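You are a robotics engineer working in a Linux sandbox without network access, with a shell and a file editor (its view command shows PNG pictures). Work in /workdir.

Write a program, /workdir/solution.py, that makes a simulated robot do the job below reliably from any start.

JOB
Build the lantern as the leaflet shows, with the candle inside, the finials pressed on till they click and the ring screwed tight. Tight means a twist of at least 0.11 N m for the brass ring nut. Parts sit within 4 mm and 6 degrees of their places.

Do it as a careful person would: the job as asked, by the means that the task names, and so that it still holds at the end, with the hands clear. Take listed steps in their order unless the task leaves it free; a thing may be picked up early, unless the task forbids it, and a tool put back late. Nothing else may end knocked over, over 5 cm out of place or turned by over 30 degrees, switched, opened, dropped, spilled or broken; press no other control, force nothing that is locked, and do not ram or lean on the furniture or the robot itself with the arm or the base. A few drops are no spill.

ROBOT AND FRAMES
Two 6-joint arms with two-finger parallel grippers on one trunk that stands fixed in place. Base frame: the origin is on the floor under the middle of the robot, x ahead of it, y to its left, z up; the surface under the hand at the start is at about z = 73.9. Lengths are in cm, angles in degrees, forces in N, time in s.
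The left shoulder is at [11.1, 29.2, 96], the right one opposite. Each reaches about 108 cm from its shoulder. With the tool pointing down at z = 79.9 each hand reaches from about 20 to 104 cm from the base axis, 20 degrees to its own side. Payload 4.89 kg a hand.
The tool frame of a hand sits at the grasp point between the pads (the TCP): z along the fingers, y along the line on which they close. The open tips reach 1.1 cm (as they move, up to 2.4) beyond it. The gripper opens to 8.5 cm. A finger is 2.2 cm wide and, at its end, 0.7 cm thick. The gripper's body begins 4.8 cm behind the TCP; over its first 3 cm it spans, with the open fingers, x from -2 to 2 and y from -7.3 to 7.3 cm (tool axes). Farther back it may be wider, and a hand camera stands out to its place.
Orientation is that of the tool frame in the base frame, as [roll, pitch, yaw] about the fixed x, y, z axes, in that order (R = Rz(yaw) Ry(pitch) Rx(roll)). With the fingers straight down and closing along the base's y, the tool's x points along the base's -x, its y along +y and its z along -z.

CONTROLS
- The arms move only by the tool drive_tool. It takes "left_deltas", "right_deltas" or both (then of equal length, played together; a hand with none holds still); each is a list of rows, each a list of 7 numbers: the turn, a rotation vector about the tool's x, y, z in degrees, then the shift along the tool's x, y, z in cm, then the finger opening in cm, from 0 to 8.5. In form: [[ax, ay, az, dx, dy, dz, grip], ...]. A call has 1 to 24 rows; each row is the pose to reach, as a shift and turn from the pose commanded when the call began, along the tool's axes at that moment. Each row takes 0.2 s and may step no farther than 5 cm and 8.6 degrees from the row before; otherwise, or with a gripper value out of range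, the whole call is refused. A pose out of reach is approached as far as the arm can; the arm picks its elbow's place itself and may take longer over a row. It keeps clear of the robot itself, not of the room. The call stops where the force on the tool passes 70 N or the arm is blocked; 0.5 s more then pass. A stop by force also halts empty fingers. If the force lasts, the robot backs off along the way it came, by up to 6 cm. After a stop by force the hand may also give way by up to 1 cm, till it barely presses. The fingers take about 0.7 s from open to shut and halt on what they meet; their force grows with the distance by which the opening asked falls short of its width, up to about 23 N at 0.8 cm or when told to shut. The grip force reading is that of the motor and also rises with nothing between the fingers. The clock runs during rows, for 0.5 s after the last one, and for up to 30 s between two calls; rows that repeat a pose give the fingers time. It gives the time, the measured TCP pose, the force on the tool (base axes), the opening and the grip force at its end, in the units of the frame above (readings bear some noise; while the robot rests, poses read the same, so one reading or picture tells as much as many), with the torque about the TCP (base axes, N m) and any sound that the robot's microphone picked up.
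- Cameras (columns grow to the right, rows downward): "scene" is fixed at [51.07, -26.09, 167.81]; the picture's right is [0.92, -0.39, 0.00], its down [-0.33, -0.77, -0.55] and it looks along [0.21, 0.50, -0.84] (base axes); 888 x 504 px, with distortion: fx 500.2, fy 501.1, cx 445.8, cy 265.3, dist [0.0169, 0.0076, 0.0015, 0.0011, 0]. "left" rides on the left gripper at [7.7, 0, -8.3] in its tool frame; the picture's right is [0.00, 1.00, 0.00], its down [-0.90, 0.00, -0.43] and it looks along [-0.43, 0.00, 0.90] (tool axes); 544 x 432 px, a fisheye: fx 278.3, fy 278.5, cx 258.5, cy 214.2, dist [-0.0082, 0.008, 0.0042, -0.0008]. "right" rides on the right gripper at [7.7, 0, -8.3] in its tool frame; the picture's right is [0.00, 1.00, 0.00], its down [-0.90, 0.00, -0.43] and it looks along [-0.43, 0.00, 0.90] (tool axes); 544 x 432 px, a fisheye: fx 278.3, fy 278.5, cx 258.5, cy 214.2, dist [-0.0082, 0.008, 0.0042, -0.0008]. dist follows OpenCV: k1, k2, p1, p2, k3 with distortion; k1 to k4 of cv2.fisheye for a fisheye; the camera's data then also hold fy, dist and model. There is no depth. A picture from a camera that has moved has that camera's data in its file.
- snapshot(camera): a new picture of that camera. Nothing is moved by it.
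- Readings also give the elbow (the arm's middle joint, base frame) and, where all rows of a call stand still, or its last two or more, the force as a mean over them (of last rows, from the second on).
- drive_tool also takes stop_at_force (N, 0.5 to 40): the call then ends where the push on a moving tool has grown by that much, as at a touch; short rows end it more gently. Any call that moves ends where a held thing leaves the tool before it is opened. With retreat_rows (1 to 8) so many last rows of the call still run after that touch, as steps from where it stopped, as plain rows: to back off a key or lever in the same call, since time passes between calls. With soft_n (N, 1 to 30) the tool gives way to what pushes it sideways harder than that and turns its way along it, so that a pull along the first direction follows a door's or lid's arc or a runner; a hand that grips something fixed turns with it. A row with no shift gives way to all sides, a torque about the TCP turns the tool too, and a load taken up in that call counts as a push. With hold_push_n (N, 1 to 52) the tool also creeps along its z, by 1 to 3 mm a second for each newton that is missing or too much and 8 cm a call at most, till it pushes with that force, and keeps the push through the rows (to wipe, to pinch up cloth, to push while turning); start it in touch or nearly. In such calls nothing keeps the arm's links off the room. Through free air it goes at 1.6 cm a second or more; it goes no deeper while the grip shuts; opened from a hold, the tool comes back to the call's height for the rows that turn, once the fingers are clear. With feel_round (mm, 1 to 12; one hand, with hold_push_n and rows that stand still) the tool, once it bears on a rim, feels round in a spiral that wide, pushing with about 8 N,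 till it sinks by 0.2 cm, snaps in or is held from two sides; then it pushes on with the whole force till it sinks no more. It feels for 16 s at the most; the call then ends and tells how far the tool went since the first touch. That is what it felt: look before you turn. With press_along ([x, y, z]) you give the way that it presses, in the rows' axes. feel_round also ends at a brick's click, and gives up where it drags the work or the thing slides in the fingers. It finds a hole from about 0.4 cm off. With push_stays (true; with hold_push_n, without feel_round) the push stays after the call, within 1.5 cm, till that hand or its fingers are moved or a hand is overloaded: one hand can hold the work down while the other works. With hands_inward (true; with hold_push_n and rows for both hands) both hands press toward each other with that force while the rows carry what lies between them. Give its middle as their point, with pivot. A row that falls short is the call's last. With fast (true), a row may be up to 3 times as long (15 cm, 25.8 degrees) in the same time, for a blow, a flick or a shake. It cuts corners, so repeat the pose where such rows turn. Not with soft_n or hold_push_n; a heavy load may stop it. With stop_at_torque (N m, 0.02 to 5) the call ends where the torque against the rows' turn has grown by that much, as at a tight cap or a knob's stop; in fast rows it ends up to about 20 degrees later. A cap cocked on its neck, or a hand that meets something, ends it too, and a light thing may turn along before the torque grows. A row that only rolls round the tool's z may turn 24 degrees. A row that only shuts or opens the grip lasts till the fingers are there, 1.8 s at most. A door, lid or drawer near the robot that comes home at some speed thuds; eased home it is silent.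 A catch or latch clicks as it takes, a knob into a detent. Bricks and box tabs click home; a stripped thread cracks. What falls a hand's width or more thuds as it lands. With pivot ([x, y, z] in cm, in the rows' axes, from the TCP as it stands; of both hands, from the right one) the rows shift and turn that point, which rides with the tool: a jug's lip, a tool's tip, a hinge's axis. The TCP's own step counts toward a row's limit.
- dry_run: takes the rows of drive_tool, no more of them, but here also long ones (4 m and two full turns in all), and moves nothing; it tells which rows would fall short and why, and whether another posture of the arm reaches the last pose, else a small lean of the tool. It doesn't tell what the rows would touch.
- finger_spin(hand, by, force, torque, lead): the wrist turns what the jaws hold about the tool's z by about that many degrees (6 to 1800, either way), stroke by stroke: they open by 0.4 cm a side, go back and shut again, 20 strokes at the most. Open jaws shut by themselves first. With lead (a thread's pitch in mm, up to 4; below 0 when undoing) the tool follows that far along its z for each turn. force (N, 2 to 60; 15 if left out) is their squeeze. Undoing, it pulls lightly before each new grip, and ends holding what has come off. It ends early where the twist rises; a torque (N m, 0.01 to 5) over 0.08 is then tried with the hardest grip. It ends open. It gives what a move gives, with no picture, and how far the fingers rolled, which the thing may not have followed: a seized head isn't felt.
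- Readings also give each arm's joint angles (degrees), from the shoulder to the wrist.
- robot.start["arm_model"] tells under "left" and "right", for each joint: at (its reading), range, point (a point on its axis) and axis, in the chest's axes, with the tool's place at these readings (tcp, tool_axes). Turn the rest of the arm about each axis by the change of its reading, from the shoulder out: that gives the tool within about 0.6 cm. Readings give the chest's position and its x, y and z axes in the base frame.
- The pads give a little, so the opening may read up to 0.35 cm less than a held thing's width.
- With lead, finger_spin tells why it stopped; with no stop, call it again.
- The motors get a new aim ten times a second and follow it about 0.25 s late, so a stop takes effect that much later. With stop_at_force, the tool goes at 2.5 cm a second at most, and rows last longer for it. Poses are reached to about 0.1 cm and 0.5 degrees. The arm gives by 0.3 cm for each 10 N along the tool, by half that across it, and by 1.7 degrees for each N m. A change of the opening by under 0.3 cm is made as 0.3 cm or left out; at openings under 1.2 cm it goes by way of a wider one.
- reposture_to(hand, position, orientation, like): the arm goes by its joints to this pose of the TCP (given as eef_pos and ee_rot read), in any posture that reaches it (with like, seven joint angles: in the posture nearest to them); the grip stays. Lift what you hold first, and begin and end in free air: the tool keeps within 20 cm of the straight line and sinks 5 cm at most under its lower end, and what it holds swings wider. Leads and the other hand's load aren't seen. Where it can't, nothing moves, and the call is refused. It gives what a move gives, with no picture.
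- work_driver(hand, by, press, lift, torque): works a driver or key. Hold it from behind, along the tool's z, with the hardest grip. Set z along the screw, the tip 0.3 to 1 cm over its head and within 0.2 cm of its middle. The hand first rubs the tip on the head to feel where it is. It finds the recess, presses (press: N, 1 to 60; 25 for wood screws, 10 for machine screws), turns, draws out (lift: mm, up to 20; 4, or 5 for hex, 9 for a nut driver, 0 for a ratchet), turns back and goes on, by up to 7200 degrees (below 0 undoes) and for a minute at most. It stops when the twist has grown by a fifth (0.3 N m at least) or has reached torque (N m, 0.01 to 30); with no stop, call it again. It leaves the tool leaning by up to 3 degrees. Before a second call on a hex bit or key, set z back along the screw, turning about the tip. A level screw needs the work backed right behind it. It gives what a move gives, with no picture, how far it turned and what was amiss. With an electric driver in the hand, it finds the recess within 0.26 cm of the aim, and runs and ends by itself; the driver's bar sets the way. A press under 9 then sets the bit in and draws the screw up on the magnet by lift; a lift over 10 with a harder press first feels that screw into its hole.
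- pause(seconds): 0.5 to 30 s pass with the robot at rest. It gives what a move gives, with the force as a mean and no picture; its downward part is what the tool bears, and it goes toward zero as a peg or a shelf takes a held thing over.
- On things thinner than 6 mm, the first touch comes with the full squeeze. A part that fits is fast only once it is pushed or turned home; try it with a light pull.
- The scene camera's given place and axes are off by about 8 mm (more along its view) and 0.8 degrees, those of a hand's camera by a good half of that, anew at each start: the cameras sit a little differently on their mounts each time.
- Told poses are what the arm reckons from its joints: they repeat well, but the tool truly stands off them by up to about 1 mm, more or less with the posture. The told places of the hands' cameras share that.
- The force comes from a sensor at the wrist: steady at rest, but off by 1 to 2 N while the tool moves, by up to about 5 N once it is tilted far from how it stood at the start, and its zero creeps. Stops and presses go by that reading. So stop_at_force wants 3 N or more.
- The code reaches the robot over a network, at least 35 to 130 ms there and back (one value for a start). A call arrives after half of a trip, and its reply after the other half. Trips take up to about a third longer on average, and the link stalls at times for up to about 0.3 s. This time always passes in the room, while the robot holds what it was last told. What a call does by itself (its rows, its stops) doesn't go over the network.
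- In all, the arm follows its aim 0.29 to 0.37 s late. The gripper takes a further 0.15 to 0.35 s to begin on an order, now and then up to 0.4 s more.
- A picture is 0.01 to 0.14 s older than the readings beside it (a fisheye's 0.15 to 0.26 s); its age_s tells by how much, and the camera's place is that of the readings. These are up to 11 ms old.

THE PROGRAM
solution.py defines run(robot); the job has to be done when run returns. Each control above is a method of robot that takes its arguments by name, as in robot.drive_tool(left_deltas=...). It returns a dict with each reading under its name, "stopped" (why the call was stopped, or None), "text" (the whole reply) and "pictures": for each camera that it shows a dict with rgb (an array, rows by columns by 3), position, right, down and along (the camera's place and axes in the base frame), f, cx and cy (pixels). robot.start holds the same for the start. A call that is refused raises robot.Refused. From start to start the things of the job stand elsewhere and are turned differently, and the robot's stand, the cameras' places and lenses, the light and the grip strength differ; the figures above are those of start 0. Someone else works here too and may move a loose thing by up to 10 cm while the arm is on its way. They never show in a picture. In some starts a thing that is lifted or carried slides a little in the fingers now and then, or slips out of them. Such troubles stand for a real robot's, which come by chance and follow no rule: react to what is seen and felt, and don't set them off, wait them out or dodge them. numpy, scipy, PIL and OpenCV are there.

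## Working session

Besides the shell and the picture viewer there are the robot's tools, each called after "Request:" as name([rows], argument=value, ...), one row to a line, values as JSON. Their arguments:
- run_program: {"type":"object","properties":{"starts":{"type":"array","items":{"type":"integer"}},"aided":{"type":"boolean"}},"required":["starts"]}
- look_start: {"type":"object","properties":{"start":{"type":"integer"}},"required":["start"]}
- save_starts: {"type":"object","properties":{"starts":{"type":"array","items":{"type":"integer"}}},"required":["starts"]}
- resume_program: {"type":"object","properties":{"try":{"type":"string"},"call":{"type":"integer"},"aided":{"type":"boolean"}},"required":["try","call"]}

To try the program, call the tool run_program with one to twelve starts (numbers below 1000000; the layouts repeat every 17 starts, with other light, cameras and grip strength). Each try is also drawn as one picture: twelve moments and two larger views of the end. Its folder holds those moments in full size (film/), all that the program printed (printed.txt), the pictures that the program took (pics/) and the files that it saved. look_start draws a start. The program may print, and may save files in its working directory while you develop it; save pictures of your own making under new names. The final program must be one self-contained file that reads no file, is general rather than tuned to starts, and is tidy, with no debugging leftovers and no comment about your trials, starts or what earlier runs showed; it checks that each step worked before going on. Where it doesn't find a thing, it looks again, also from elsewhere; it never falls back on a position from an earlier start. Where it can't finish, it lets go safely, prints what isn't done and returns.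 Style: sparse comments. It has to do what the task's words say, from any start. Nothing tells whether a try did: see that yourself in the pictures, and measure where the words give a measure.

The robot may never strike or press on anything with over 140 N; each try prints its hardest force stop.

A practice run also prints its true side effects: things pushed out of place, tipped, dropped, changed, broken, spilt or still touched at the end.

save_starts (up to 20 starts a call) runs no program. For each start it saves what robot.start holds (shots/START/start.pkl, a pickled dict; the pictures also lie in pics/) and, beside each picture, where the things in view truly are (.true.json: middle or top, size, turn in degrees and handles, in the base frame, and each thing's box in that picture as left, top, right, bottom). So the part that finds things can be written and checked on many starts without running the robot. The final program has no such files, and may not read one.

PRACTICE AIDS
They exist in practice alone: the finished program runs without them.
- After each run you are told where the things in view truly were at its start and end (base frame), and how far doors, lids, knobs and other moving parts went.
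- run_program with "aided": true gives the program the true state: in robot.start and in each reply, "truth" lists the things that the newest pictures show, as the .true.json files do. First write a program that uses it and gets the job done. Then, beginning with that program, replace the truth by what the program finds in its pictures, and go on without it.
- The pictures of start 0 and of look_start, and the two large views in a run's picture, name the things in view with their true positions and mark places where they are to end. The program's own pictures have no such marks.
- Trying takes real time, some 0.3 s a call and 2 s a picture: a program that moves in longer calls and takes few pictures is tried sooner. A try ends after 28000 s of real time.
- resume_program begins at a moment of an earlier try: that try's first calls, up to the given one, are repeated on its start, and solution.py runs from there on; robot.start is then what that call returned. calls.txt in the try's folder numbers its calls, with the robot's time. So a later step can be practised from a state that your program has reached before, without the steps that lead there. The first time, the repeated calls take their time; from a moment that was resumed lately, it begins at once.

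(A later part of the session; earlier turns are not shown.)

```bash
cd /workdir && ls && ls src exp && wc -l src/*.py && cat src/a_geometry.py src/b_arm.py
```

```text
exp
pics
runs
shots
solution.py
src
start0
v
exp:
collect.py
e1.py
e2.py
e3.py
e4.py
e5.py
e6.py
e7.py
e8.py
e9.py
found.pkl
geo0.py
ld.py
lib0.py
m1.py
m2.py
m3.py
m4.py
m5.py
mock0.py
mock1.py
mont.py
mt8.pkl
p.sh
t1.py
t2.py
t3.py
t4.py
t5.py
t6.py
t7.py
v0.py

src:
a_geometry.py
b_arm.py
c_parts.py
d_vision.py
e_chart.py
f_plan.py
  239 src/a_geometry.py
  142 src/b_arm.py
   78 src/c_parts.py
  232 src/d_vision.py
   90 src/e_chart.py
   92 src/f_plan.py
  873 total
"""Builds the keyhole lantern. Lengths are in cm, angles in degrees, poses are 4x4 matrices."""
import functools
import itertools

import cv2
import numpy as np
from scipy import ndimage
from scipy.sparse.csgraph import dijkstra
from scipy.spatial import ConvexHull
from scipy.spatial.transform import Rotation

HANDS = ("left", "right")
UP = np.array([0.0, 0.0, 1.0])
DOWN = np.diag([-1.0, 1.0, -1.0, 1.0])


class Failed(Exception):
    """A step did not work."""


# ---------------------------------------------------------------- geometry

def norm(v):
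    return np.linalg.norm(v, axis=-1)


def unit(v):
    v = np.asarray(v, float)
    return v / np.maximum(norm(v), 1e-9)[..., None]


def shift(x=0.0, y=0.0, z=0.0):
    T = np.eye(4)
    T[:3, 3] = x, y, z
    return T


def turn(x=0.0, y=0.0, z=0.0):
    T = np.eye(4)
    T[:3, :3] = cv2.Rodrigues(np.radians([x, y, z]))[0]
    return T


def turns(axis, degrees):
    """A stack of turns about x, y or z."""
    a, i, j = np.radians(degrees), (axis + 1) % 3, (axis + 2) % 3
    T = np.tile(np.eye(4), np.shape(a) + (1, 1))
    T[..., i, i], T[..., i, j], T[..., j, i], T[..., j, j] = np.cos(a), -np.sin(a), np.sin(a), np.cos(a)
    return T


def turn_of(T):
    return Rotation.from_matrix(T[:3, :3]).as_rotvec(degrees=True)


def inv(T):
    out = np.eye(4)
    out[:3, :3] = T[:3, :3].T
    out[:3, 3] = -T[:3, 3] @ T[:3, :3]
    return out


def apply(T, points):
    return np.asarray(points, float) @ T[:3, :3].T + T[:3, 3]


def placed(T, position):
    out = T.copy()
    out[:3, 3] = position
    return out


def bearing(v):
    return np.degrees(np.arctan2(v[1], v[0]))


def angle(a, b):
    return np.degrees(np.arccos(np.clip((unit(a) * unit(b)).sum(-1), -1, 1)))


def wrap(a, period=360.0):
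    return (a + period / 2) % period - period / 2


def gap(A, B):
    """Distance and angle between two poses."""
    cosine = ((A[..., :3, :3] * B[..., :3, :3]).sum((-1, -2)) - 1) / 2
    return norm(A[..., :3, 3] - B[..., :3, 3]), np.degrees(np.arccos(np.clip(cosine, -1, 1)))


def between(A, B, step, swing):
    """Poses on the straight way from A (left out) to B."""
    move, spin = B[:3, 3] - A[:3, 3], turn_of(inv(A) @ B)
    n = int(np.ceil(max(norm(move) / step, norm(spin) / swing, 1)))
    return [placed(A @ turn(*spin * k / n), A[:3, 3] + move * k / n) for k in range(1, n + 1)]


def block(x, y, z):
    """Corners of a box; each side is a (low, high) pair or a half width."""
    return np.array(list(itertools.product(*[s if np.ndim(s) else (-s, s) for s in (x, y, z)])), float)


def lathe(*profile, sides=32):
    a = np.arange(sides) * 2 * np.pi / sides
    return np.vstack([np.c_[r * np.cos(a), r * np.sin(a), np.full(sides, z)] for r, z in profile])


def slab(outline, half):
    """A plate in the x-z plane from the right half of its outline."""
    return np.array([(s * x, y, z) for x, z in outline for s in (-1, 1) for y in (-half, half)], float)


class Boxes:
    """Boxes, each with a rounded padding; poses may be stacked in front."""

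    def __init__(self, poses, halves, pads):
        self.poses, self.halves, self.pads = poses, halves, pads

    @staticmethod
    def around(clouds, pad=0.0):
        low, high = np.array([c.min(0) for c in clouds]), np.array([c.max(0) for c in clouds])
        return Boxes(np.array([shift(*c) for c in (low + high) / 2]), (high - low) / 2, np.zeros(len(low)) + pad)

    def at(self, T, pad=0.0):
        return Boxes(T[..., None, :, :] @ self.poses, self.halves, self.pads + pad)

    def __add__(self, other):
        return Boxes(np.concatenate([self.poses, other.poses], axis=-3),
                     np.vstack([self.halves, other.halves]), np.r_[self.pads, other.pads])

    def clearance(self, fixed, far=3.0):
        """For each entry of the stack, the room left to the fixed boxes."""
        axes, out = fixed.poses[:, :3, :3], np.full(len(self.poses), far)
        local = self.poses[..., :3, 3] @ np.hstack(axes) - np.einsum("mi,mij->mj", fixed.poses[:, :3, 3], axes).ravel()
        outside = np.maximum(abs(local.reshape(*local.shape[:2], len(axes), 3)) - fixed.halves, 0)
        bound = (norm(self.halves) + self.pads)[:, None] + fixed.pads + far
        n, i, j = np.nonzero(np.einsum("...i,...i", outside, outside) < bound ** 2)
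        room = separation(self.poses[n, i], self.halves[i], fixed.poses[j], fixed.halves[j])
        np.minimum.at(out, n, room - self.pads[i] - fixed.pads[j])
        return out


def separation(A, a, B, b):
    """A close lower bound on the distances between pairs of boxes."""
    axes = A[:, :3, :3].transpose(0, 2, 1) @ B[:, :3, :3]
    centre = near = np.einsum("ni,nij->nj", A[:, :3, 3] - B[:, :3, 3], B[:, :3, :3])
    for _ in range(3):
        inside = np.clip(np.einsum("nij,nj->ni", axes, np.clip(near, -b, b) - centre), -a, a)
        near = centre + np.einsum("ni,nij->nj", inside, axes)
    ways = [axes, axes * 0 + np.eye(3), (near - np.clip(near, -b, b))[:, None]] + [np.cross(axes, e) for e in np.eye(3)]
    ways = unit(np.concatenate(ways, axis=1) + 1e-7)
    spans = (abs(ways) * b[..., None, :]).sum(-1) + (abs(ways @ axes.transpose(0, 2, 1)) * a[..., None, :]).sum(-1)
    return (abs(np.einsum("nki,ni->nk", ways, centre)) - spans).max(1)


class Convex:
    def __init__(self, corners):
        self.hull = ConvexHull(corners)
        self.corners = self.hull.points[self.hull.vertices]
        first = np.unique(self.hull.equations.round(4) + 0.0, axis=0, return_index=True)[1]
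        self.normals, self.offsets = self.hull.equations[first, :3], self.hull.equations[first, 3]
        self.low, self.high = self.corners.min(0), self.corners.max(0)
        self.centre, self.radius = (self.low + self.high) / 2, norm(self.high - self.low) / 2

    def distance(self, points):
        return (points @ self.normals.T + self.offsets).max(-1)

    def crossing(self, eye, rays):
        """The stretch (0 to 1) of each ray that lies inside."""
        rate = rays @ self.normals.T + 1e-12
        t = -(self.normals @ eye + self.offsets) / rate
        return np.where(rate < 0, t, 0).max(1, initial=0), np.where(rate > 0, t, 1).min(1, initial=1)

    def edges(self):
        hull = self.hull
        for i, (face, others) in enumerate(zip(hull.simplices, hull.neighbors)):
            for k, j in enumerate(others):
                m, n = hull.equations[i, :3], hull.equations[j, :3]
                if i < j and m @ n < 0.99999:
                    yield hull.points[face[k - 1]], hull.points[face[k - 2]], m, n


class Shape:
    """Convex solids less convex cuts."""

    def __init__(self, solids, cuts=()):
        self.solids, self.cuts = [Convex(c) for c in solids], [Convex(c) for c in cuts]
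        self.corners = np.vstack([s.corners for s in self.solids])
        low, high = self.corners.min(0), self.corners.max(0)
        self.centre, self.radius = (low + high) / 2, norm(high - low) / 2
        self.boxes = Boxes.around([s.corners for s in self.solids] if len(solids) < 12 else [self.corners])

    def distance(self, points):
        d = np.min([s.distance(points) for s in self.solids], axis=0)
        return np.max([d] + [-c.distance(points) for c in self.cuts], axis=0)

    def hides(self, eye, points):
        rays = points - eye
        length, hidden = norm(rays), np.zeros(len(points), bool)

        def passing(body):
            along = np.clip(rays @ (body.centre - eye) / length ** 2, 0, 1)
            return norm(eye + rays * along[:, None] - body.centre) < body.radius

        for solid in self.solids if passing(self).any() else ():
            near = np.flatnonzero(~hidden & passing(solid))
            if len(near):
                enter, leave = solid.crossing(eye, rays[near])
                inside = leave - enter
                for cut in self.cuts:
                    a, b = cut.crossing(eye, rays[near])
                    inside -= np.maximum(np.minimum(b, leave) - np.maximum(a, enter), 0)
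                hidden[near] = inside * length[near] > 0.04
        return hidden

    def edge_samples(self):
        rows = []
        for piece in self.solids + self.cuts:
            for a, b, m, n in piece.edges():
                length = norm(b - a)
                count = int(np.ceil(length / np.clip(length / 12, 0.15, 0.4)))
                rows += [(a + (b - a) * (k + 0.5) / count, (b - a) / count, m, n) for k in range(count)]
        points, steps, m, n = map(np.array, zip(*rows))
        a = (np.arange(36)[:, None, None] + 0.37) * np.pi / 18
        around = points + 0.02 * (np.cos(a) * m + np.sin(a) * np.cross(unit(steps), m))
        filled = np.mean([self.distance(ring) < 0 for ring in around], axis=0)
        sharp = (m * n).sum(1) < 0.82
        keep = (filled > 0.1) & (filled < 0.9) & np.where(sharp, abs(filled - 0.5) > 0.09, filled < 0.55)
        return points[keep], steps[keep], m[keep], n[keep], sharp[keep]

    def outline(self, eye):
        """Points and steps along the creases and contours that show from the eye, the solid to their right."""
        points, steps, m, n, sharp = self.edge_samples
        rays = points - eye
        use = np.flatnonzero(sharp | ((rays * m).sum(1) * (rays * n).sum(1) < 0))
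        use = use[~self.hides(eye, points[use])]
        sense = np.where((np.cross(steps[use], rays[use]) * (m + n)[use]).sum(1) > 0, 1, -1)
        return points[use], steps[use] * sense[:, None]


# ---------------------------------------------------------------- the robot's build

MIRROR = {"left": np.diag([1.0, -1.0, 1.0, 1.0]), "right": np.eye(4)}
SHOULDER = np.array([6.0, -42.0, 96.0])
UPPER_ARM, FOREARM, WRIST, WRIST_OFFSET, HAND_LENGTH = 42.5, 39.2, 10.0, 13.4, 24.2
JOINT_LOW = np.array([-100, -50, 14, -55, 17, -171])
JOINT_HIGH = np.array([100, 108, 124, 255, 163, 171])
WIDE_OPEN = 8.5
LINKS = (Boxes.around([block(0, (13.8, 13.8), (8, UPPER_ARM))], 6.5),
         Boxes.around([block(0, (-0.5, 15.5), 0), block(0, (0.7, 0.7), (0, FOREARM))], (7.0, 5.5)),
         Boxes.around([block(1.3, (-3, 6), 1.3), block(1.3, (12.1, 14.7), 3.3)], 4.0))
HAND_BODY = (Boxes.around([block(1.3, 1.3, (-28, -11)), block((-5.6, -3), 1.7, (-12.2, -8.3)),
                           block((3, 7.5), 0.6, (-12.6, -9.8))], (3.7, 0.5, 0.5))
             + Boxes.around([block(1.35, 1.35, 1.35)], 0.6).at(shift(8.07, 0, -10.03) @ turn(y=-25.5)))


def joints_for(hand, poses):
    """Joint angles for a stack of tool poses; nan where the arm can't take the pose."""
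    T = MIRROR[hand] @ poses @ MIRROR[hand]
    wrist = T[..., :3, 3] - HAND_LENGTH * T[..., :3, 2] - SHOULDER
    with np.errstate(invalid="ignore"):
        out = np.sqrt(norm(wrist[..., :2]) ** 2 - WRIST_OFFSET ** 2)
        pan = np.arctan2(wrist[..., 1], wrist[..., 0]) - np.arctan2(WRIST_OFFSET, out)
        M = turns(2, -np.degrees(pan)) @ T @ DOWN
        pitch, sway = np.arctan2(M[..., 0, 2], M[..., 2, 2]), np.arcsin(M[..., 1, 2])
        out, high = out - WRIST * np.cos(pitch), wrist[..., 2] + WRIST * np.sin(pitch)
        elbow = np.arccos((out ** 2 + high ** 2 - UPPER_ARM ** 2 - FOREARM ** 2) / (2 * UPPER_ARM * FOREARM))
    lift = np.arctan2(out, high) - np.arctan2(FOREARM * np.sin(elbow), UPPER_ARM + FOREARM * np.cos(elbow))
    q = np.degrees(np.stack([pan, lift, elbow, lift + elbow - pitch, np.pi / 2 + sway,
                             -np.arctan2(M[..., 1, 0], M[..., 1, 1])], axis=-1))
    return np.where(((q >= JOINT_LOW) & (q <= JOINT_HIGH)).all(-1, keepdims=True), q, np.nan)


def link_frames(hand, q):
    """Upper arm, forearm, wrist (as of a right arm, mirrored for the left) and tool."""
    upper = shift(*SHOULDER) @ turns(2, q[..., 0]) @ turns(1, q[..., 1])
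    fore = upper @ shift(z=UPPER_ARM) @ turns(1, q[..., 2])
    wrist = fore @ shift(z=FOREARM) @ turns(1, 90 - q[..., 3])
    tool = (wrist @ (shift(0, WRIST_OFFSET, WRIST) @ turn(y=-90)) @ turns(0, 90 - q[..., 4]) @ turns(2, -q[..., 5])
            @ (DOWN @ shift(z=HAND_LENGTH) @ MIRROR[hand]))
    return [MIRROR[hand] @ frame for frame in (upper, fore, wrist, tool)]


def tool_at(hand, q):
    return link_frames(hand, q)[3]


def fingertip(opening):
    """How far the fingers reach beyond the TCP."""
    return np.interp(opening, (2.5, 3.8, 5.0, 7.0, 8.5), (2.4, 2.3, 2.13, 1.68, 1.1))


@functools.cache
def fingers(width, opening):
    """The room that the fingers take between two openings."""
    solids = [block(2.0, 3.8, (-9.3, -4.8))]
    for half, thick, back, front in ((1.1, 0.7, 0.6, 0.0), (1.1, 1.3, 3.9, 0.6), (1.4, 3.1, 5.3, 3.8)):
        swept = np.vstack([block(half, (w / 2, w / 2 + thick), (fingertip(w) - back, fingertip(w) - front))
                           for w in (width, opening)])
        solids += [swept, swept * [1, -1, 1]]
    knuckle = np.vstack([block(2.0, (1.0, 6.7 + opening / 10), (-9.3, -5.0))]
                        + [block(2.0, (w / 2 + 0.2, w / 2 + 3.3), (-5.0, fingertip(w) - 4.3)) for w in (width, opening)])
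    return Shape(solids + [knuckle, knuckle * [1, -1, 1]])


def arm_boxes(hand, q):
    """The arm down to the hand's body, and the room between that body and its own forearm."""
    upper, fore, wrist, body = (boxes.at(frame) for boxes, frame in zip(LINKS + (HAND_BODY,), link_frames(hand, q)))
    room = np.min([separation(body.poses[:, k], body.halves[k], fore.poses[:, 1], fore.halves[1]) - body.pads[k]
                   for k in (0, 3)], axis=0)
    return upper + fore + wrist + body, room - fore.pads[1]


class Dropped(Failed):
    """The held part left the fingers."""


class Arms:
    def __init__(self, robot):
        self.robot, self.reply = robot, robot.start
        self.grip = {hand: min(self.width(hand), WIDE_OPEN) for hand in HANDS}
        self.heard = ""

    def read(self, hand, name):
        return np.array(self.reply[f"{hand}_{name}"], float)

    def width(self, hand):
        return float(self.read(hand, "grip_width"))

    def joints(self, hand):
        return np.delete(self.read(hand, "joint angles"), 2)

    def tool(self, hand):
        roll, pitch, yaw = self.read(hand, "ee_rot")
        return shift(*self.read(hand, "eef_pos")) @ turn(z=yaw) @ turn(y=pitch) @ turn(x=roll)

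    def drive(self, hand, poses, rest=0, **options):
        """Takes the tool through the poses; tells why it stopped early, if it did."""
        poses = list(poses) + [poses[-1]] * rest
        size = int(np.ceil(len(poses) / np.ceil(len(poses) / 23)))
        for first in range(0, len(poses), size):
            here, part = self.tool(hand), poses[first:first + size]
            steps = [inv(here) @ T for T in between(here, part[0], 4.9, 8.5) + part[1:]]
            rows = [[*turn_of(T).tolist(), *T[:3, 3].tolist(), float(self.grip[hand])] for T in steps]
            try:
                self.reply = self.robot.drive_tool(**{f"{hand}_deltas": rows}, **options)
            except self.robot.Refused as refusal:
                raise Failed(f"a move was refused: {refusal}") from None
            self.heard += str(self.reply.get("heard", ""))
            stopped = self.reply["stopped"] or ""
            if "left the tool" in stopped:
                raise Dropped("a part slipped out of the fingers")
            if "blocked" in stopped or "limit" in stopped or any("out of reach" in key for key in self.reply):
                raise Failed(f"the {hand} arm did not get there: {stopped or 'out of reach'}")
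            if stopped:
                return stopped
        return None

    def line(self, hand, goal, step=2.0, **options):
        return self.drive(hand, between(self.tool(hand), goal, step, 8.0), **options)

    def follow(self, hand, route, rest=0):
        """Goes by the joints from corner to corner of a route, easing at each."""
        poses = []
        for a, b in zip(route, route[1:]):
            share = np.linspace(0, 1, 61)
            tools = tool_at(hand, a + share[:, None] * (b - a))
            length, swing = gap(tools[1:], tools[:-1])
            effort = np.r_[0, np.cumsum(np.maximum(length / 4.7, swing / 8.2))]
            if effort[-1] > 0.02:
                steps = np.cumsum([0.5] + [1] * int(effort[-1]) + [0.4, 0.1])
                share = np.interp(steps / steps[-1] * effort[-1], effort, share)
                poses += list(tool_at(hand, a + share[:, None] * (b - a)))
        if poses:
            self.drive(hand, poses, rest)

    def jaws(self, hand, opening):
        self.grip[hand] = opening
        self.drive(hand, [self.tool(hand)], rest=1)
        return self.width(hand)
```

```bash
cd /workdir && cat src/c_parts.py src/d_vision.py
```

```text
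# ---------------------------------------------------------------- the kit

QUARTERS = turns(2, np.arange(4) * 90.0)
HALVES = QUARTERS[::2]
ALL_ROUND = turns(2, np.arange(24) * 15.0)
AS_IS = QUARTERS[:1]


def four(corners):
    return [apply(T, corners) for T in QUARTERS]


def hoop(radius, wire, height, pieces=20):
    section = apply(shift(x=radius), lathe((wire, 0), sides=12))
    cuts = [apply(shift(z=height) @ turn(y=360 * k / pieces), section) for k in range(pieces + 1)]
    return [np.vstack(pair) for pair in zip(cuts, cuts[1:])]


class Kind:
    """A sort of thing: its shape, the turns that leave it the same, how else it can lie, its seats on the base."""

    def __init__(self, name, colour, solids, cuts=(), twins=AS_IS, lying=(), seats=(), fit=0.0):
        self.name, self.colour, self.shape = name, colour, Shape(solids, cuts)
        self.twins, self.seats, self.fit = twins, list(seats), fit
        self.rests = [shift(z=-apply(T, self.shape.corners)[:, 2].min()) @ T for T in (np.eye(4), *lying)]


BASE = Kind("base", "dark", [block(7.2, 7.2, (0, 1)), block(6.2, 6.2, (1, 2.4))],
            four(block(0.68, 0.68, (1, 2.4)) + [4.4, 4.4, 0]) + [lathe((2.04, 1), (2.04, 2.4))]
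            + [apply(T @ shift(z=0.5) @ turn(z=90) @ turn(x=90), slab([(5, 7.2), (4.2, 6.5)], 0.5)) for T in HALVES],
            twins=QUARTERS)
CANDLE = Kind("candle", "white", [lathe((1.7, 0), (1.9, 0.2), (1.9, 3.8)),
                                  lathe((0.25, 3.8), (0.38, 4.4), (0.05, 5.6), sides=16)],
              twins=ALL_ROUND, lying=[turn(x=90)], seats=[shift(z=1.0)], fit=1.4)
POST = Kind("post", "dark", [np.vstack([block(0.45, 0.45, (0, 0.2)), block(0.6, 0.6, (0.2, 1.3))]),
                             block(1.1, 1.1, (1.3, 12.5)), lathe((0.4, 12.5), (0.4, 14.25), (0.28, 14.4), sides=20)],
            [block((0.6, 1.1), 0.4, (1.3, 12.5)), block(0.4, (0.6, 1.1), (1.3, 12.5))],
            lying=turn(x=90) @ QUARTERS, seats=QUARTERS @ shift(-4.4, -4.4, 1.1), fit=1.3)
PANEL = Kind("panel", "pale", [slab([(3.5, 0), (3.7, 0.2), (3.7, 11)], 0.3)],
             [slab([(2.7, 11), (1.3, 9.8)], 0.3), slab([(1.45, 4.2), (1.75, 3.8), (1.3, 3.1), (0, 2.4)], 0.3),
              slab([(0, 7.9), (0.9, 7.5), (1.55, 6.8), (1.75, 5.8), (1.45, 4.2)], 0.3)],
             twins=HALVES, lying=[turn(x=90)], seats=QUARTERS @ shift(0, 4.4, 2.4), fit=11.2)
FRAME = Kind("top frame", "dark", [block(6, 6, (0, 1))],
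             [block(2.93, 2.93, (0, 1))] + four(lathe((0.51, 0), (0.51, 1), sides=24) + [4.4, 4.4, 0]),
             twins=QUARTERS, seats=[shift(z=13.6)], fit=1.9)
FINIAL = Kind("finial", "pale", [lathe((0.8, 0), (0.9, 0.12), (1.05, 1.25), (0.68, 2.05), (0.08, 2.7))],
              [lathe((0.48, 0), (0.4, 1.0), sides=20)],
              twins=ALL_ROUND, lying=[turn(x=113.5)], seats=QUARTERS @ shift(4.4, 4.4, 14.6), fit=0.9)
ROOF = Kind("roof", "pale", [block(2.8, 2.8, (0, 0.7)),
                             np.vstack([block(3.4, 3.4, (0.7, 1.2)), block(1.2, 1.2, (1.2, 3.6))]),
                             block(1.2, 1.2, (3.6, 5.1)), lathe((0.3, 5.1), (0.3, 6.1), sides=16)],
            twins=QUARTERS, lying=[turn(x=119.4)], seats=[shift(z=13.9)], fit=0.7)
RING = Kind("ring nut", "brass", [lathe((1.2, 0), (0.5, 1.8))] + hoop(1.4, 0.28, 2.9),
            twins=HALVES, lying=[turn(x=100.8)], seats=[shift(z=19.0)], fit=1.0)
POST_RACK = Kind("post rack", "oak", [block(2.5, 11, (0, 1.8))], twins=HALVES,
                 seats=[shift(0, y, 0.5) for y in (-8.4, -2.8, 2.8, 8.4)])
PANEL_RACK = Kind("panel rack", "oak", [block(3, 9, (0, 2.6))], twins=HALVES,
                  seats=[shift(0, y, 0.6) for y in (-6.9, -2.3, 2.3, 6.9)])
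LEAFLET = Kind("leaflet", "white", [apply(turn(y=29), block((0, 0.2), 21, (0, 29.7)))])
LEAFLET.shape.boxes = Boxes.around([block((0, 20), 21, (0, 30))], 0.7).at(turn(y=29))
UNMIXING = {CANDLE: 0.5, FINIAL: 0.25, RING: 0.08}
RACKS = {POST_RACK: POST, PANEL_RACK: PANEL}
STEPS = (CANDLE, POST, PANEL, FRAME, FINIAL, ROOF, RING)


class Thing:
    def __init__(self, kind, pose):
        self.kind, self.pose = kind, pose

    @property
    def centre(self):
        return apply(self.pose, self.kind.shape.centre)

    def hides(self, eye, points):
        back = inv(self.pose)
        return self.kind.shape.hides(apply(back, eye), apply(back, points))


# ---------------------------------------------------------------- seeing

class Mount:
    """How a camera truly sits against its told place, and the table's tint in it."""

    def __init__(self):
        self.pose, self.tint = np.eye(4), None


class View:
    def __init__(self, picture, mount, tool=None, opening=WIDE_OPEN):
        self.picture, self.mount, self.tool, self.opening = picture, mount, tool, opening
        u, _, vt = np.linalg.svd(np.c_[picture["right"], picture["down"], picture["along"]])
        self.told = shift(*picture["position"])
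        self.told[:3, :3] = u @ vt
        light = cv2.GaussianBlur((picture["rgb"] / np.float32(255)) ** 2.2, (0, 0), 0.6)
        red, blue = light[..., 0], light[..., 2]
        bluish = (blue > 1.13 * red) & (blue > 0.05)
        if mount.tint is None and bluish.mean() > 0.03:
            mount.tint = np.median(light[bluish] / blue[bluish, None], axis=0)
        self.balanced = light / (np.float32([0.6, 0.75, 1]) if mount.tint is None else mount.tint)
        bare = abs(np.log((self.balanced[..., 0] + 0.006) / (blue + 0.002))) < 0.4
        self.bare = ndimage.binary_dilation(ndimage.binary_opening(bare)).astype(np.uint8)

    @property
    def pose(self):
        return self.told @ self.mount.pose

    @property
    def eye(self):
        return self.pose[:3, 3]

    def project(self, points):
        picture, local = self.picture, apply(inv(self.pose), points)
        k, flat, depth = picture.get("dist", np.zeros(5)), local[..., :2], local[..., 2:]
        if picture.get("model") == "fisheye":
            t = np.arctan2(norm(flat)[..., None], depth)
            s = np.minimum(t * t, 3.0)
            flat = unit(flat) * t * (1 + s * (k[0] + s * (k[1] + s * (k[2] + s * k[3]))))
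        else:
            flat = flat / np.maximum(depth, 0.1)
            s = np.minimum(norm(flat)[..., None] ** 2, 3.0)
            skew = np.array([k[3], k[2]])
            flat = flat * (1 + s * (k[0] + s * (k[1] + s * k[4])) + 2 * (flat @ skew)[..., None]) + s * skew
        return flat * [picture["f"], picture.get("fy", picture["f"])] + [picture["cx"], picture["cy"]]

    def open_area(self):
        """Pixels that show neither the picture's rim nor the robot."""
        area = np.zeros(self.bare.shape, np.uint8)
        area[5:-5, 5:-5] = 1
        if self.tool is not None:
            rows, columns = np.indices(area.shape)
            area[np.hypot(columns - self.picture["cx"], rows - self.picture["cy"]) > 1.1 * self.picture["f"]] = 0
            for solid in fingers(*[round(self.opening, 1)] * 2).solids:
                self.blank(area, apply(self.tool, solid.corners))
        return area

    def blank(self, area, corners):
        hull = cv2.convexHull(self.project((corners[:, None] + corners) / 2).reshape(-1, 2).astype(np.int32))
        cv2.fillConvexPoly(area, hull, 0)
        cv2.polylines(area, [hull], True, 0, 8)

    def shows(self, pixels):
        return sample(self.open_area, pixels, cv2.INTER_NEAREST) > 0

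    def on_table(self, pixels):
        return sample(self.bare, pixels, cv2.INTER_NEAREST) > 0

    def silhouette(self, things):
        mask = np.zeros_like(self.bare)
        for thing in things:
            mask |= paint(mask.shape, thing.kind, lambda corners: self.project(apply(thing.pose, corners)))
        return mask


def paint(size, kind, project):
    mask, through = np.zeros(size, np.uint8), kind.shape.cuts if kind in (FRAME, PANEL) else []
    for piece in kind.shape.solids + through:
        hull = cv2.convexHull((project(piece.corners) * 16).astype(np.int32))
        cv2.fillConvexPoly(mask, hull, int(piece not in through), shift=4)
    return mask


def sample(image, pixels, how=cv2.INTER_LINEAR):
    flat = pixels.reshape(-1, 2).astype(np.float32)
    rows = np.pad(flat, ((0, 256 - len(flat) % 256), (0, 0))).reshape(-1, 256, 2)
    values = cv2.remap(image, rows, None, how, borderMode=cv2.BORDER_REPLICATE).reshape(-1, *image.shape[2:])
    return values[:len(flat)].reshape(pixels.shape[:-1] + image.shape[2:])


class Table:
    """The blue top. Its x runs away from the robot, and walls stand at its far side and its left end."""

    def __init__(self, views, height):
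        cells = np.dstack([*np.mgrid[10:170:0.5, -150:150:0.5], np.full((320, 600), height)])
        votes = 0
        for view in views:
            pixels = view.project(cells)
            steep = angle(view.eye - cells, UP) < 68
            votes = votes + view.shows(pixels) * steep * np.where(view.on_table(pixels), 3, -1)
        labels, count = ndimage.label(ndimage.binary_closing(ndimage.binary_opening(votes > 0, iterations=3),
                                                             iterations=5))
        if not count:
            raise Failed("the table is not in sight")
        top = ndimage.binary_fill_holes(labels == 1 + np.bincount(labels.ravel())[1:].argmax())
        rim = cells[top & ~ndimage.binary_erosion(top)]

        def straightness(yaw):
            x, y, _ = apply(turn(z=-yaw), rim).T
            return sum((np.bincount((v - v.min()).astype(int)) ** 2).sum() for v in (x, y))

        way = turn(z=max(np.arange(-45, 45, 0.25), key=straightness))
        way = max(way @ QUARTERS, key=lambda T: np.ptp(rim @ T[:3, 1]) + rim.mean(0) @ T[:3, 0])
        low, high = np.percentile(apply(inv(way), rim), (3, 97), axis=0)
        self.pose, self.half = way @ shift(*(low + high) / 2), (high - low)[:2] / 2

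    @property
    def height(self):
        return self.pose[2, 3]

    def boxes(self, pad=0.0):
        x, y = self.half
        clouds = [block(x + 2, y + 2, (-70, 0)), block((x, x + 50), 200, 150), block(200, (y, y + 50), 150)]
        return Boxes.around(clouds, (pad, 0, 0)).at(self.pose)

    def inset(self, points):
        """How far points lie inside the table's edges."""
        return (self.half - abs(apply(inv(self.pose), points)[..., :2])).min(-1)


class Edges:
    """The edges of a thing that should show in a view, and where the picture has them."""

    def __init__(self, view, thing, others=(), silhouette=None):
        self.view, self.thing, self.silhouette = view, thing, silhouette
        points, steps = thing.kind.shape.outline(apply(inv(thing.pose), view.eye))
        world = apply(thing.pose, points)
        use = np.flatnonzero(view.shows(view.project(world)))
        for other in others:
            if other is not thing:
                use = use[~other.hides(view.eye, world[use])]
        self.points, self.steps = points[use], steps[use]

    def search(self, reach):
        view, pose = self.view, self.thing.pose
        self.world = apply(pose, self.points)
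        self.pixels = view.project(self.world)
        along = (view.project(apply(pose, self.points + self.steps / 100)) - self.pixels) * 100
        self.across, self.length = unit(along)[:, ::-1] * [1, -1], np.minimum(norm(along) / 3, 1)
        offsets = np.arange(-reach - 1, reach + 1.1, 0.5)
        probes = self.pixels[:, None] + self.across[:, None] * offsets[:, None]
        profile = np.maximum(sample(view.balanced, probes, cv2.INTER_CUBIC), 0)
        change = profile[:, 2:] - profile[:, :-2]
        slope = norm(change * [0.6, 0.8, 1]) * 116 / (profile.mean((1, 2))[:, None] + 0.003) ** 0.545
        if self.silhouette is not None:
            outer = sample(self.silhouette, self.pixels + 3 * self.across, cv2.INTER_NEAREST) == 0
            bare = ndimage.gaussian_filter1d(view.on_table(probes) * 100.0, 2)
            slope = (bare[:, 2:] - bare[:, :-2]) * outer[:, None]
        elif self.thing.kind in UNMIXING:
            # Shading misleads on round things; the table's share of a pixel does not.
            mix = [-UNMIXING[self.thing.kind], 0, 1]
            level = np.maximum((profile @ mix).max(1), 0)[:, None]
            backed = view.on_table(self.pixels + self.across * (reach + 1))
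            slope[backed] = (change @ mix * 200 / (level + 0.003) ** 0.545)[backed]
        middle = slope[:, 1:-1]
        peaks = (middle >= slope[:, 2:]) & (middle > slope[:, :-2]) & (middle > 6)
        merit = np.sqrt(peaks * abs(middle)) * np.exp(-(offsets[2:-2] / reach) ** 2)
        best = merit.argmax(1)
        before, peak, after = (slope[np.arange(len(best)), best + k] for k in range(3))
        self.miss = offsets[best + 2] + np.clip(0.25 * (before - after) / np.minimum(before - 2 * peak + after, -1e-6), -1, 1)
        self.weight = self.length * peaks.any(1) * np.minimum(peak / 25, 1) ** 2
        return self

    def rates(self, frame):
        """Pixels across the edges for each cm and degree that the thing moves in a frame."""
        probes = self.view.project(self.world[:, None] + np.eye(3) / 1000) - self.pixels[:, None]
        slope = (probes * self.across[:, None]).sum(-1) * 1000
        return np.c_[slope @ frame[:3, :3], np.radians(np.cross(self.world - frame[:3, 3], slope)) @ frame[:3, :3]]


class Play:
    """Things, or a camera's mount, that may shift and turn together in a frame, by about these cm and degrees."""

    def __init__(self, movers, spread, frame=None):
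        self.movers, self.spread, self.total = movers, np.array(spread) + 1e-4, np.zeros(6)
        self.frame = shift(*movers[0].centre) if frame is None else frame

    def rates(self, edges):
        if edges.view.mount in self.movers:
            return -edges.rates(edges.view.pose)
        return edges.rates(self.frame) if edges.thing in self.movers else np.zeros((len(edges.points), 6))

    def move(self, step):
        self.total += step
        for mover in self.movers:
            mover.pose = self.frame @ shift(*step[:3]) @ turn(*step[3:]) @ inv(self.frame) @ mover.pose


def sliding(*things):
    return Play(things, [1, 1, 0, 0, 0, 20])


def fit(views, things, plays, others=(), reaches=(5, 3, 2, 2), rough=False):
    """Moves what has play till the things' edges lie on those in the pictures; gives how well each thing's do.

    A rough fit goes by the outlines against the table alone."""
    prior = np.hstack([play.spread for play in plays]) ** -2.0
    for count, reach in enumerate(reaches):
        if count % 2 == 0:
            masks = [view.silhouette({*things, *others}) if rough else None for view in views]
            found = [Edges(view, thing, others, mask) for view, mask in zip(views, masks) for thing in things]
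        found = [edges.search(reach) for edges in found if len(edges.points) > 5]
        if not found:
            break
        rates = np.vstack([np.hstack([play.rates(edges) for play in plays]) for edges in found])
        miss, weight = np.hstack([e.miss for e in found]), np.hstack([e.weight for e in found])
        total, step = np.hstack([play.total for play in plays]), np.zeros(len(prior))
        for scale in reach * np.array([0.6, 0.45, 0.35, 0.3, 0.25, 0.25]):
            trusted = rates.T * (weight / (1 + ((miss - rates @ step) / scale) ** 2) ** 2)
            step = np.linalg.solve(trusted @ rates + np.diag(prior), trusted @ miss - prior * total)
        for play, part in zip(plays, step.reshape(-1, 6)):
            play.move(part)
    return [support([edges for edges in found if edges.thing is thing]) for thing in things]


def support(found):
    """The share of the expected edges that is there."""
    found = [edges.search(2) for edges in found if len(edges.points) > 5]
    return sum(e.length @ ((e.weight > 0) & (abs(e.miss) < 1.2)) for e in found) / (sum(e.length.sum() for e in found) + 1)
```

```bash
cd /workdir && cat src/e_chart.py src/f_plan.py
```

```text
class Spot:
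    """The best views of a place, to try guesses at what stands there."""

    def __init__(self, views, place, others):
        def worth(view):
            hidden = any(other.hides(view.eye, place[None])[0] for other in others)
            return norm(view.eye - place) + angle(view.eye - place, UP) / 2 + 100 * hidden

        self.views = sorted((view for view in views if view.shows(view.project(place))), key=worth)[:5]
        self.free = [view.open_area & ~view.silhouette(others) for view in self.views]

    def judge(self, thing):
        """Overlap of its silhouette with what is not table there, the share of it that is filled, and the hue."""
        both = either = expected = 1e-3
        colours = [np.ones((1, 3))]
        for view, free in zip(self.views, self.free):
            drawn, rim = view.silhouette([thing]), 2 * int(view.picture["f"] / norm(view.eye - thing.centre)) + 1
            seen = cv2.dilate(drawn, np.ones((rim, rim), np.uint8)) & free & ~view.bare
            both += cv2.countNonZero(seen & drawn)
            either += cv2.countNonZero(seen | drawn & free) + 1
            expected += cv2.countNonZero(drawn & free) + 1
            colours.append(view.balanced[cv2.erode(seen & drawn, np.ones((2, 2), np.uint8)) > 0])
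        colours = np.vstack(colours) + 0.002
        return both / either, both / expected, np.median(np.log(colours[:, :2] / colours[:, 1:]), axis=0)


class Chart:
    """The table from above: where no view sees the blue top."""
    CELL = 0.25

    def __init__(self, views, table, known=()):
        self.table, (x, y) = table, table.half
        cells = np.dstack(np.mgrid[-x:x:self.CELL, -y:y:self.CELL])
        self.points = apply(table.pose, np.pad(cells, ((0, 0), (0, 0), (0, 1))))
        seen = covered = 0
        for view in views:
            pixels = view.project(self.points + 0.7 * UP)
            free = view.open_area & ~cv2.dilate(view.silhouette(known), np.ones((7, 7), np.uint8))
            weight = sample(free, pixels, cv2.INTER_NEAREST) * np.clip((60 - angle(view.eye - self.points, UP)) / 15, 0, 1)
            seen, covered = seen + weight, covered + weight * ~view.on_table(pixels)
        self.covered = ((covered / (seen + 0.02)) ** 3 * (table.inset(self.points) > 0.6)).astype(np.float32)
        self.unseen = seen < 0.5
        for thing in known:
            self.explain(thing)

    @staticmethod
    @functools.cache
    def stencils(kind, rest):
        shape, pose = kind.shape, kind.rests[rest]
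        half = int((shape.radius + 1.5) / Chart.CELL)
        cells = np.dstack([*np.mgrid[-half:half + 1, -half:half + 1] * Chart.CELL, np.zeros((2 * half + 1,) * 2)])
        yaws = np.arange(0, 360 if rest else 360 / len(kind.twins), 3.0 if shape.radius > 6 else 15.0)
        out = []
        for T in turns(2, yaws) @ shift(*-apply(pose, shape.centre)[:2]) @ pose:
            mask = paint(cells.shape[:2], kind, lambda corners: apply(T, corners)[:, 1::-1] / Chart.CELL + half)
            band = abs(ndimage.distance_transform_edt(1 - mask) - 2.5) < 2
            if kind is LEAFLET:
                mask, band = (part * (apply(inv(T), cells)[..., 0] < 6) for part in (mask, band))
            if kind is not LEAFLET or T[0, 0] > 0.7:
                out.append((T, (mask / mask.sum() - band / band.sum()).astype(np.float32)))
        return out

    def guesses(self, kind, rest=0, window=np.s_[:, :]):
        """For each turn the place where such a thing fits best, the best of them first."""
        found = []
        for T, stencil in self.stencils(kind, rest):
            merit = cv2.filter2D(self.covered[window], -1, stencil, borderType=cv2.BORDER_CONSTANT)
            at = np.unravel_index(merit.argmax(), merit.shape)
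            found.append((merit[at], Thing(kind, placed(self.table.pose, self.points[window][at]) @ T)))
        return [thing for merit, thing in sorted(found, key=lambda pair: -pair[0]) if merit > 0.3]

    def explain(self, thing):
        if thing.kind is LEAFLET:
            x, y, _ = np.moveaxis(apply(inv(thing.pose), self.points), -1, 0)
            under = (x > -0.7) & (abs(y) < 21.7 + 0.05 * x)
        else:
            T = shift(*self.table.half) @ inv(self.table.pose) @ thing.pose
            mask = paint(self.covered.shape, thing.kind, lambda corners: apply(T, corners)[:, 1::-1] / self.CELL)
            under = ndimage.binary_dilation(mask, iterations=2)
        self.covered[under] = self.unseen[under] = 0

    def patches(self):
        """Windows round what is still unexplained, with their middles, the largest first."""
        labels, count = ndimage.label(ndimage.gaussian_filter(self.covered, 2) > 0.3)
        sizes = ndimage.sum(self.covered, labels, range(1, count + 1)) * self.CELL ** 2
        windows = ndimage.find_objects(labels)
        return [(tuple(slice(max(s.start - 10, 0), s.stop + 10) for s in windows[k]), self.points[labels == k + 1].mean(0))
                for k in np.argsort(-sizes) if sizes[k] > 1.2]


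# ---------------------------------------------------------------- planning

LENS = np.array([7.7, 0.0, -8.3])
BERTH = 1.6


def leanings(tilts, around, yaws):
    """Tool orientations that lean from straight down."""
    ways = [(tilt, way) for tilt in tilts for way in (range(0, 360, around) if tilt else [0])]
    return np.vstack([turn(z=way) @ turn(y=tilt) @ turns(2, np.arange(0.0, 360, yaws) - way) @ DOWN
                      for tilt, way in ways])


LEANINGS = leanings((0, 15, 30, 45, 60), 30, 30)


def aimed(orientations, point, target):
    """The tool poses that bring a point of the tool to the target."""
    poses = orientations.copy()
    poses[..., :3, 3] = target - orientations[..., :3, :3] @ point
    return poses


def effort(a, b):
    """Roughly the seconds that a move between two postures takes."""
    return norm((a - b) / [16, 22, 36, 60, 38, 40])


class Space:
    """Where one hand may go, the other standing still."""

    def __init__(self, hand, table, clutter, other_arm):
        self.hand = hand
        self.close = table.boxes() + clutter.at(np.eye(4), 0.1) + other_arm
        self.wide = table.boxes(BERTH) + clutter.at(np.eye(4), BERTH) + other_arm

    def room(self, q, carried, wide=False):
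        """Clearance for a stack of postures; carried are the boxes of fingers and load in the tool's frame."""
        room, good = np.full(len(q), -9.0), np.flatnonzero(~np.isnan(q[:, 0]))
        for part in np.array_split(good, len(good) // 400 + 1) if len(good) else ():
            body, own = arm_boxes(self.hand, q[part])
            body = body + carried.at(tool_at(self.hand, q[part]))
            room[part] = np.minimum(own, body.clearance(self.wide if wide else self.close))
        return room

    def best(self, q, cost, carried, wide=True):
        """Indices of the free postures, the cheapest first."""
        order = np.argsort(cost)[:np.isfinite(cost).sum()]
        for first in range(0, len(order), 60):
            part = order[first:first + 60]
            yield from part[self.room(q[part], carried, wide) >= 0]

    def raised(self, q):
        """Postures above this one, drawn toward the shoulder where the arm is too short."""
        tool = tool_at(self.hand, q)
        inward = unit((MIRROR[self.hand][:3, :3] @ SHOULDER - tool[:3, 3]) * [1, 1, 0])
        yield q
        for height in (4, 9, 15, 22, 30):
            tries = joints_for(self.hand, np.array([shift(*UP * height + inward * d) @ tool for d in range(0, 24, 2)]))
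            yield from tries[abs(tries[:, 5] - q[5]) < 60][:1]

    def route(self, start, goal, carried):
        ends = np.array([start, goal])
        tight, places = self.room(ends, carried, True), tool_at(self.hand, ends)[:, :3, 3]

        def free(a, b):
            q = np.linspace(a, b, 3 + int(14 * effort(a, b)))
            away = norm(tool_at(self.hand, q)[:, None, :3, 3] - places)
            return (self.room(q, carried, True) > np.minimum(tight + 0.15 * away, 0).min(1) - 0.3).all()

        nodes = [start, goal, *list(self.raised(start))[1:], *list(self.raised(goal))[1:]]
        chance, known = np.random.default_rng(0), {}
        for extra in (0, 8, 20, 40):
            for share in chance.random(extra):
                pan, *_, roll = start + share * (goal - start)
                nodes.append(np.array([pan, 15, 85, 110, 90, roll * 0.9]) + chance.uniform(-1, 1, 6) * [20, 25, 20, 30, 30, 15])
            cost = effort(np.array(nodes)[:, None], np.array(nodes)) + 0.4
            while True:
                for (i, j), passable in known.items():
                    cost[i, j] = cost[j, i] = cost[i, j] * passable
                before = dijkstra(cost, indices=1, return_predecessors=True)[1]
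                if before[0] < 0:
                    break
                path = [0]
                while path[-1] != 1:
                    path.append(before[path[-1]])
                legs = [leg for leg in zip(path, path[1:]) if leg not in known]
                if all(known.setdefault((i, j), free(nodes[i], nodes[j])) for i, j in legs):
                    return [nodes[i] for i in path]
        raise Failed(f"no free way for the {self.hand} arm")
```

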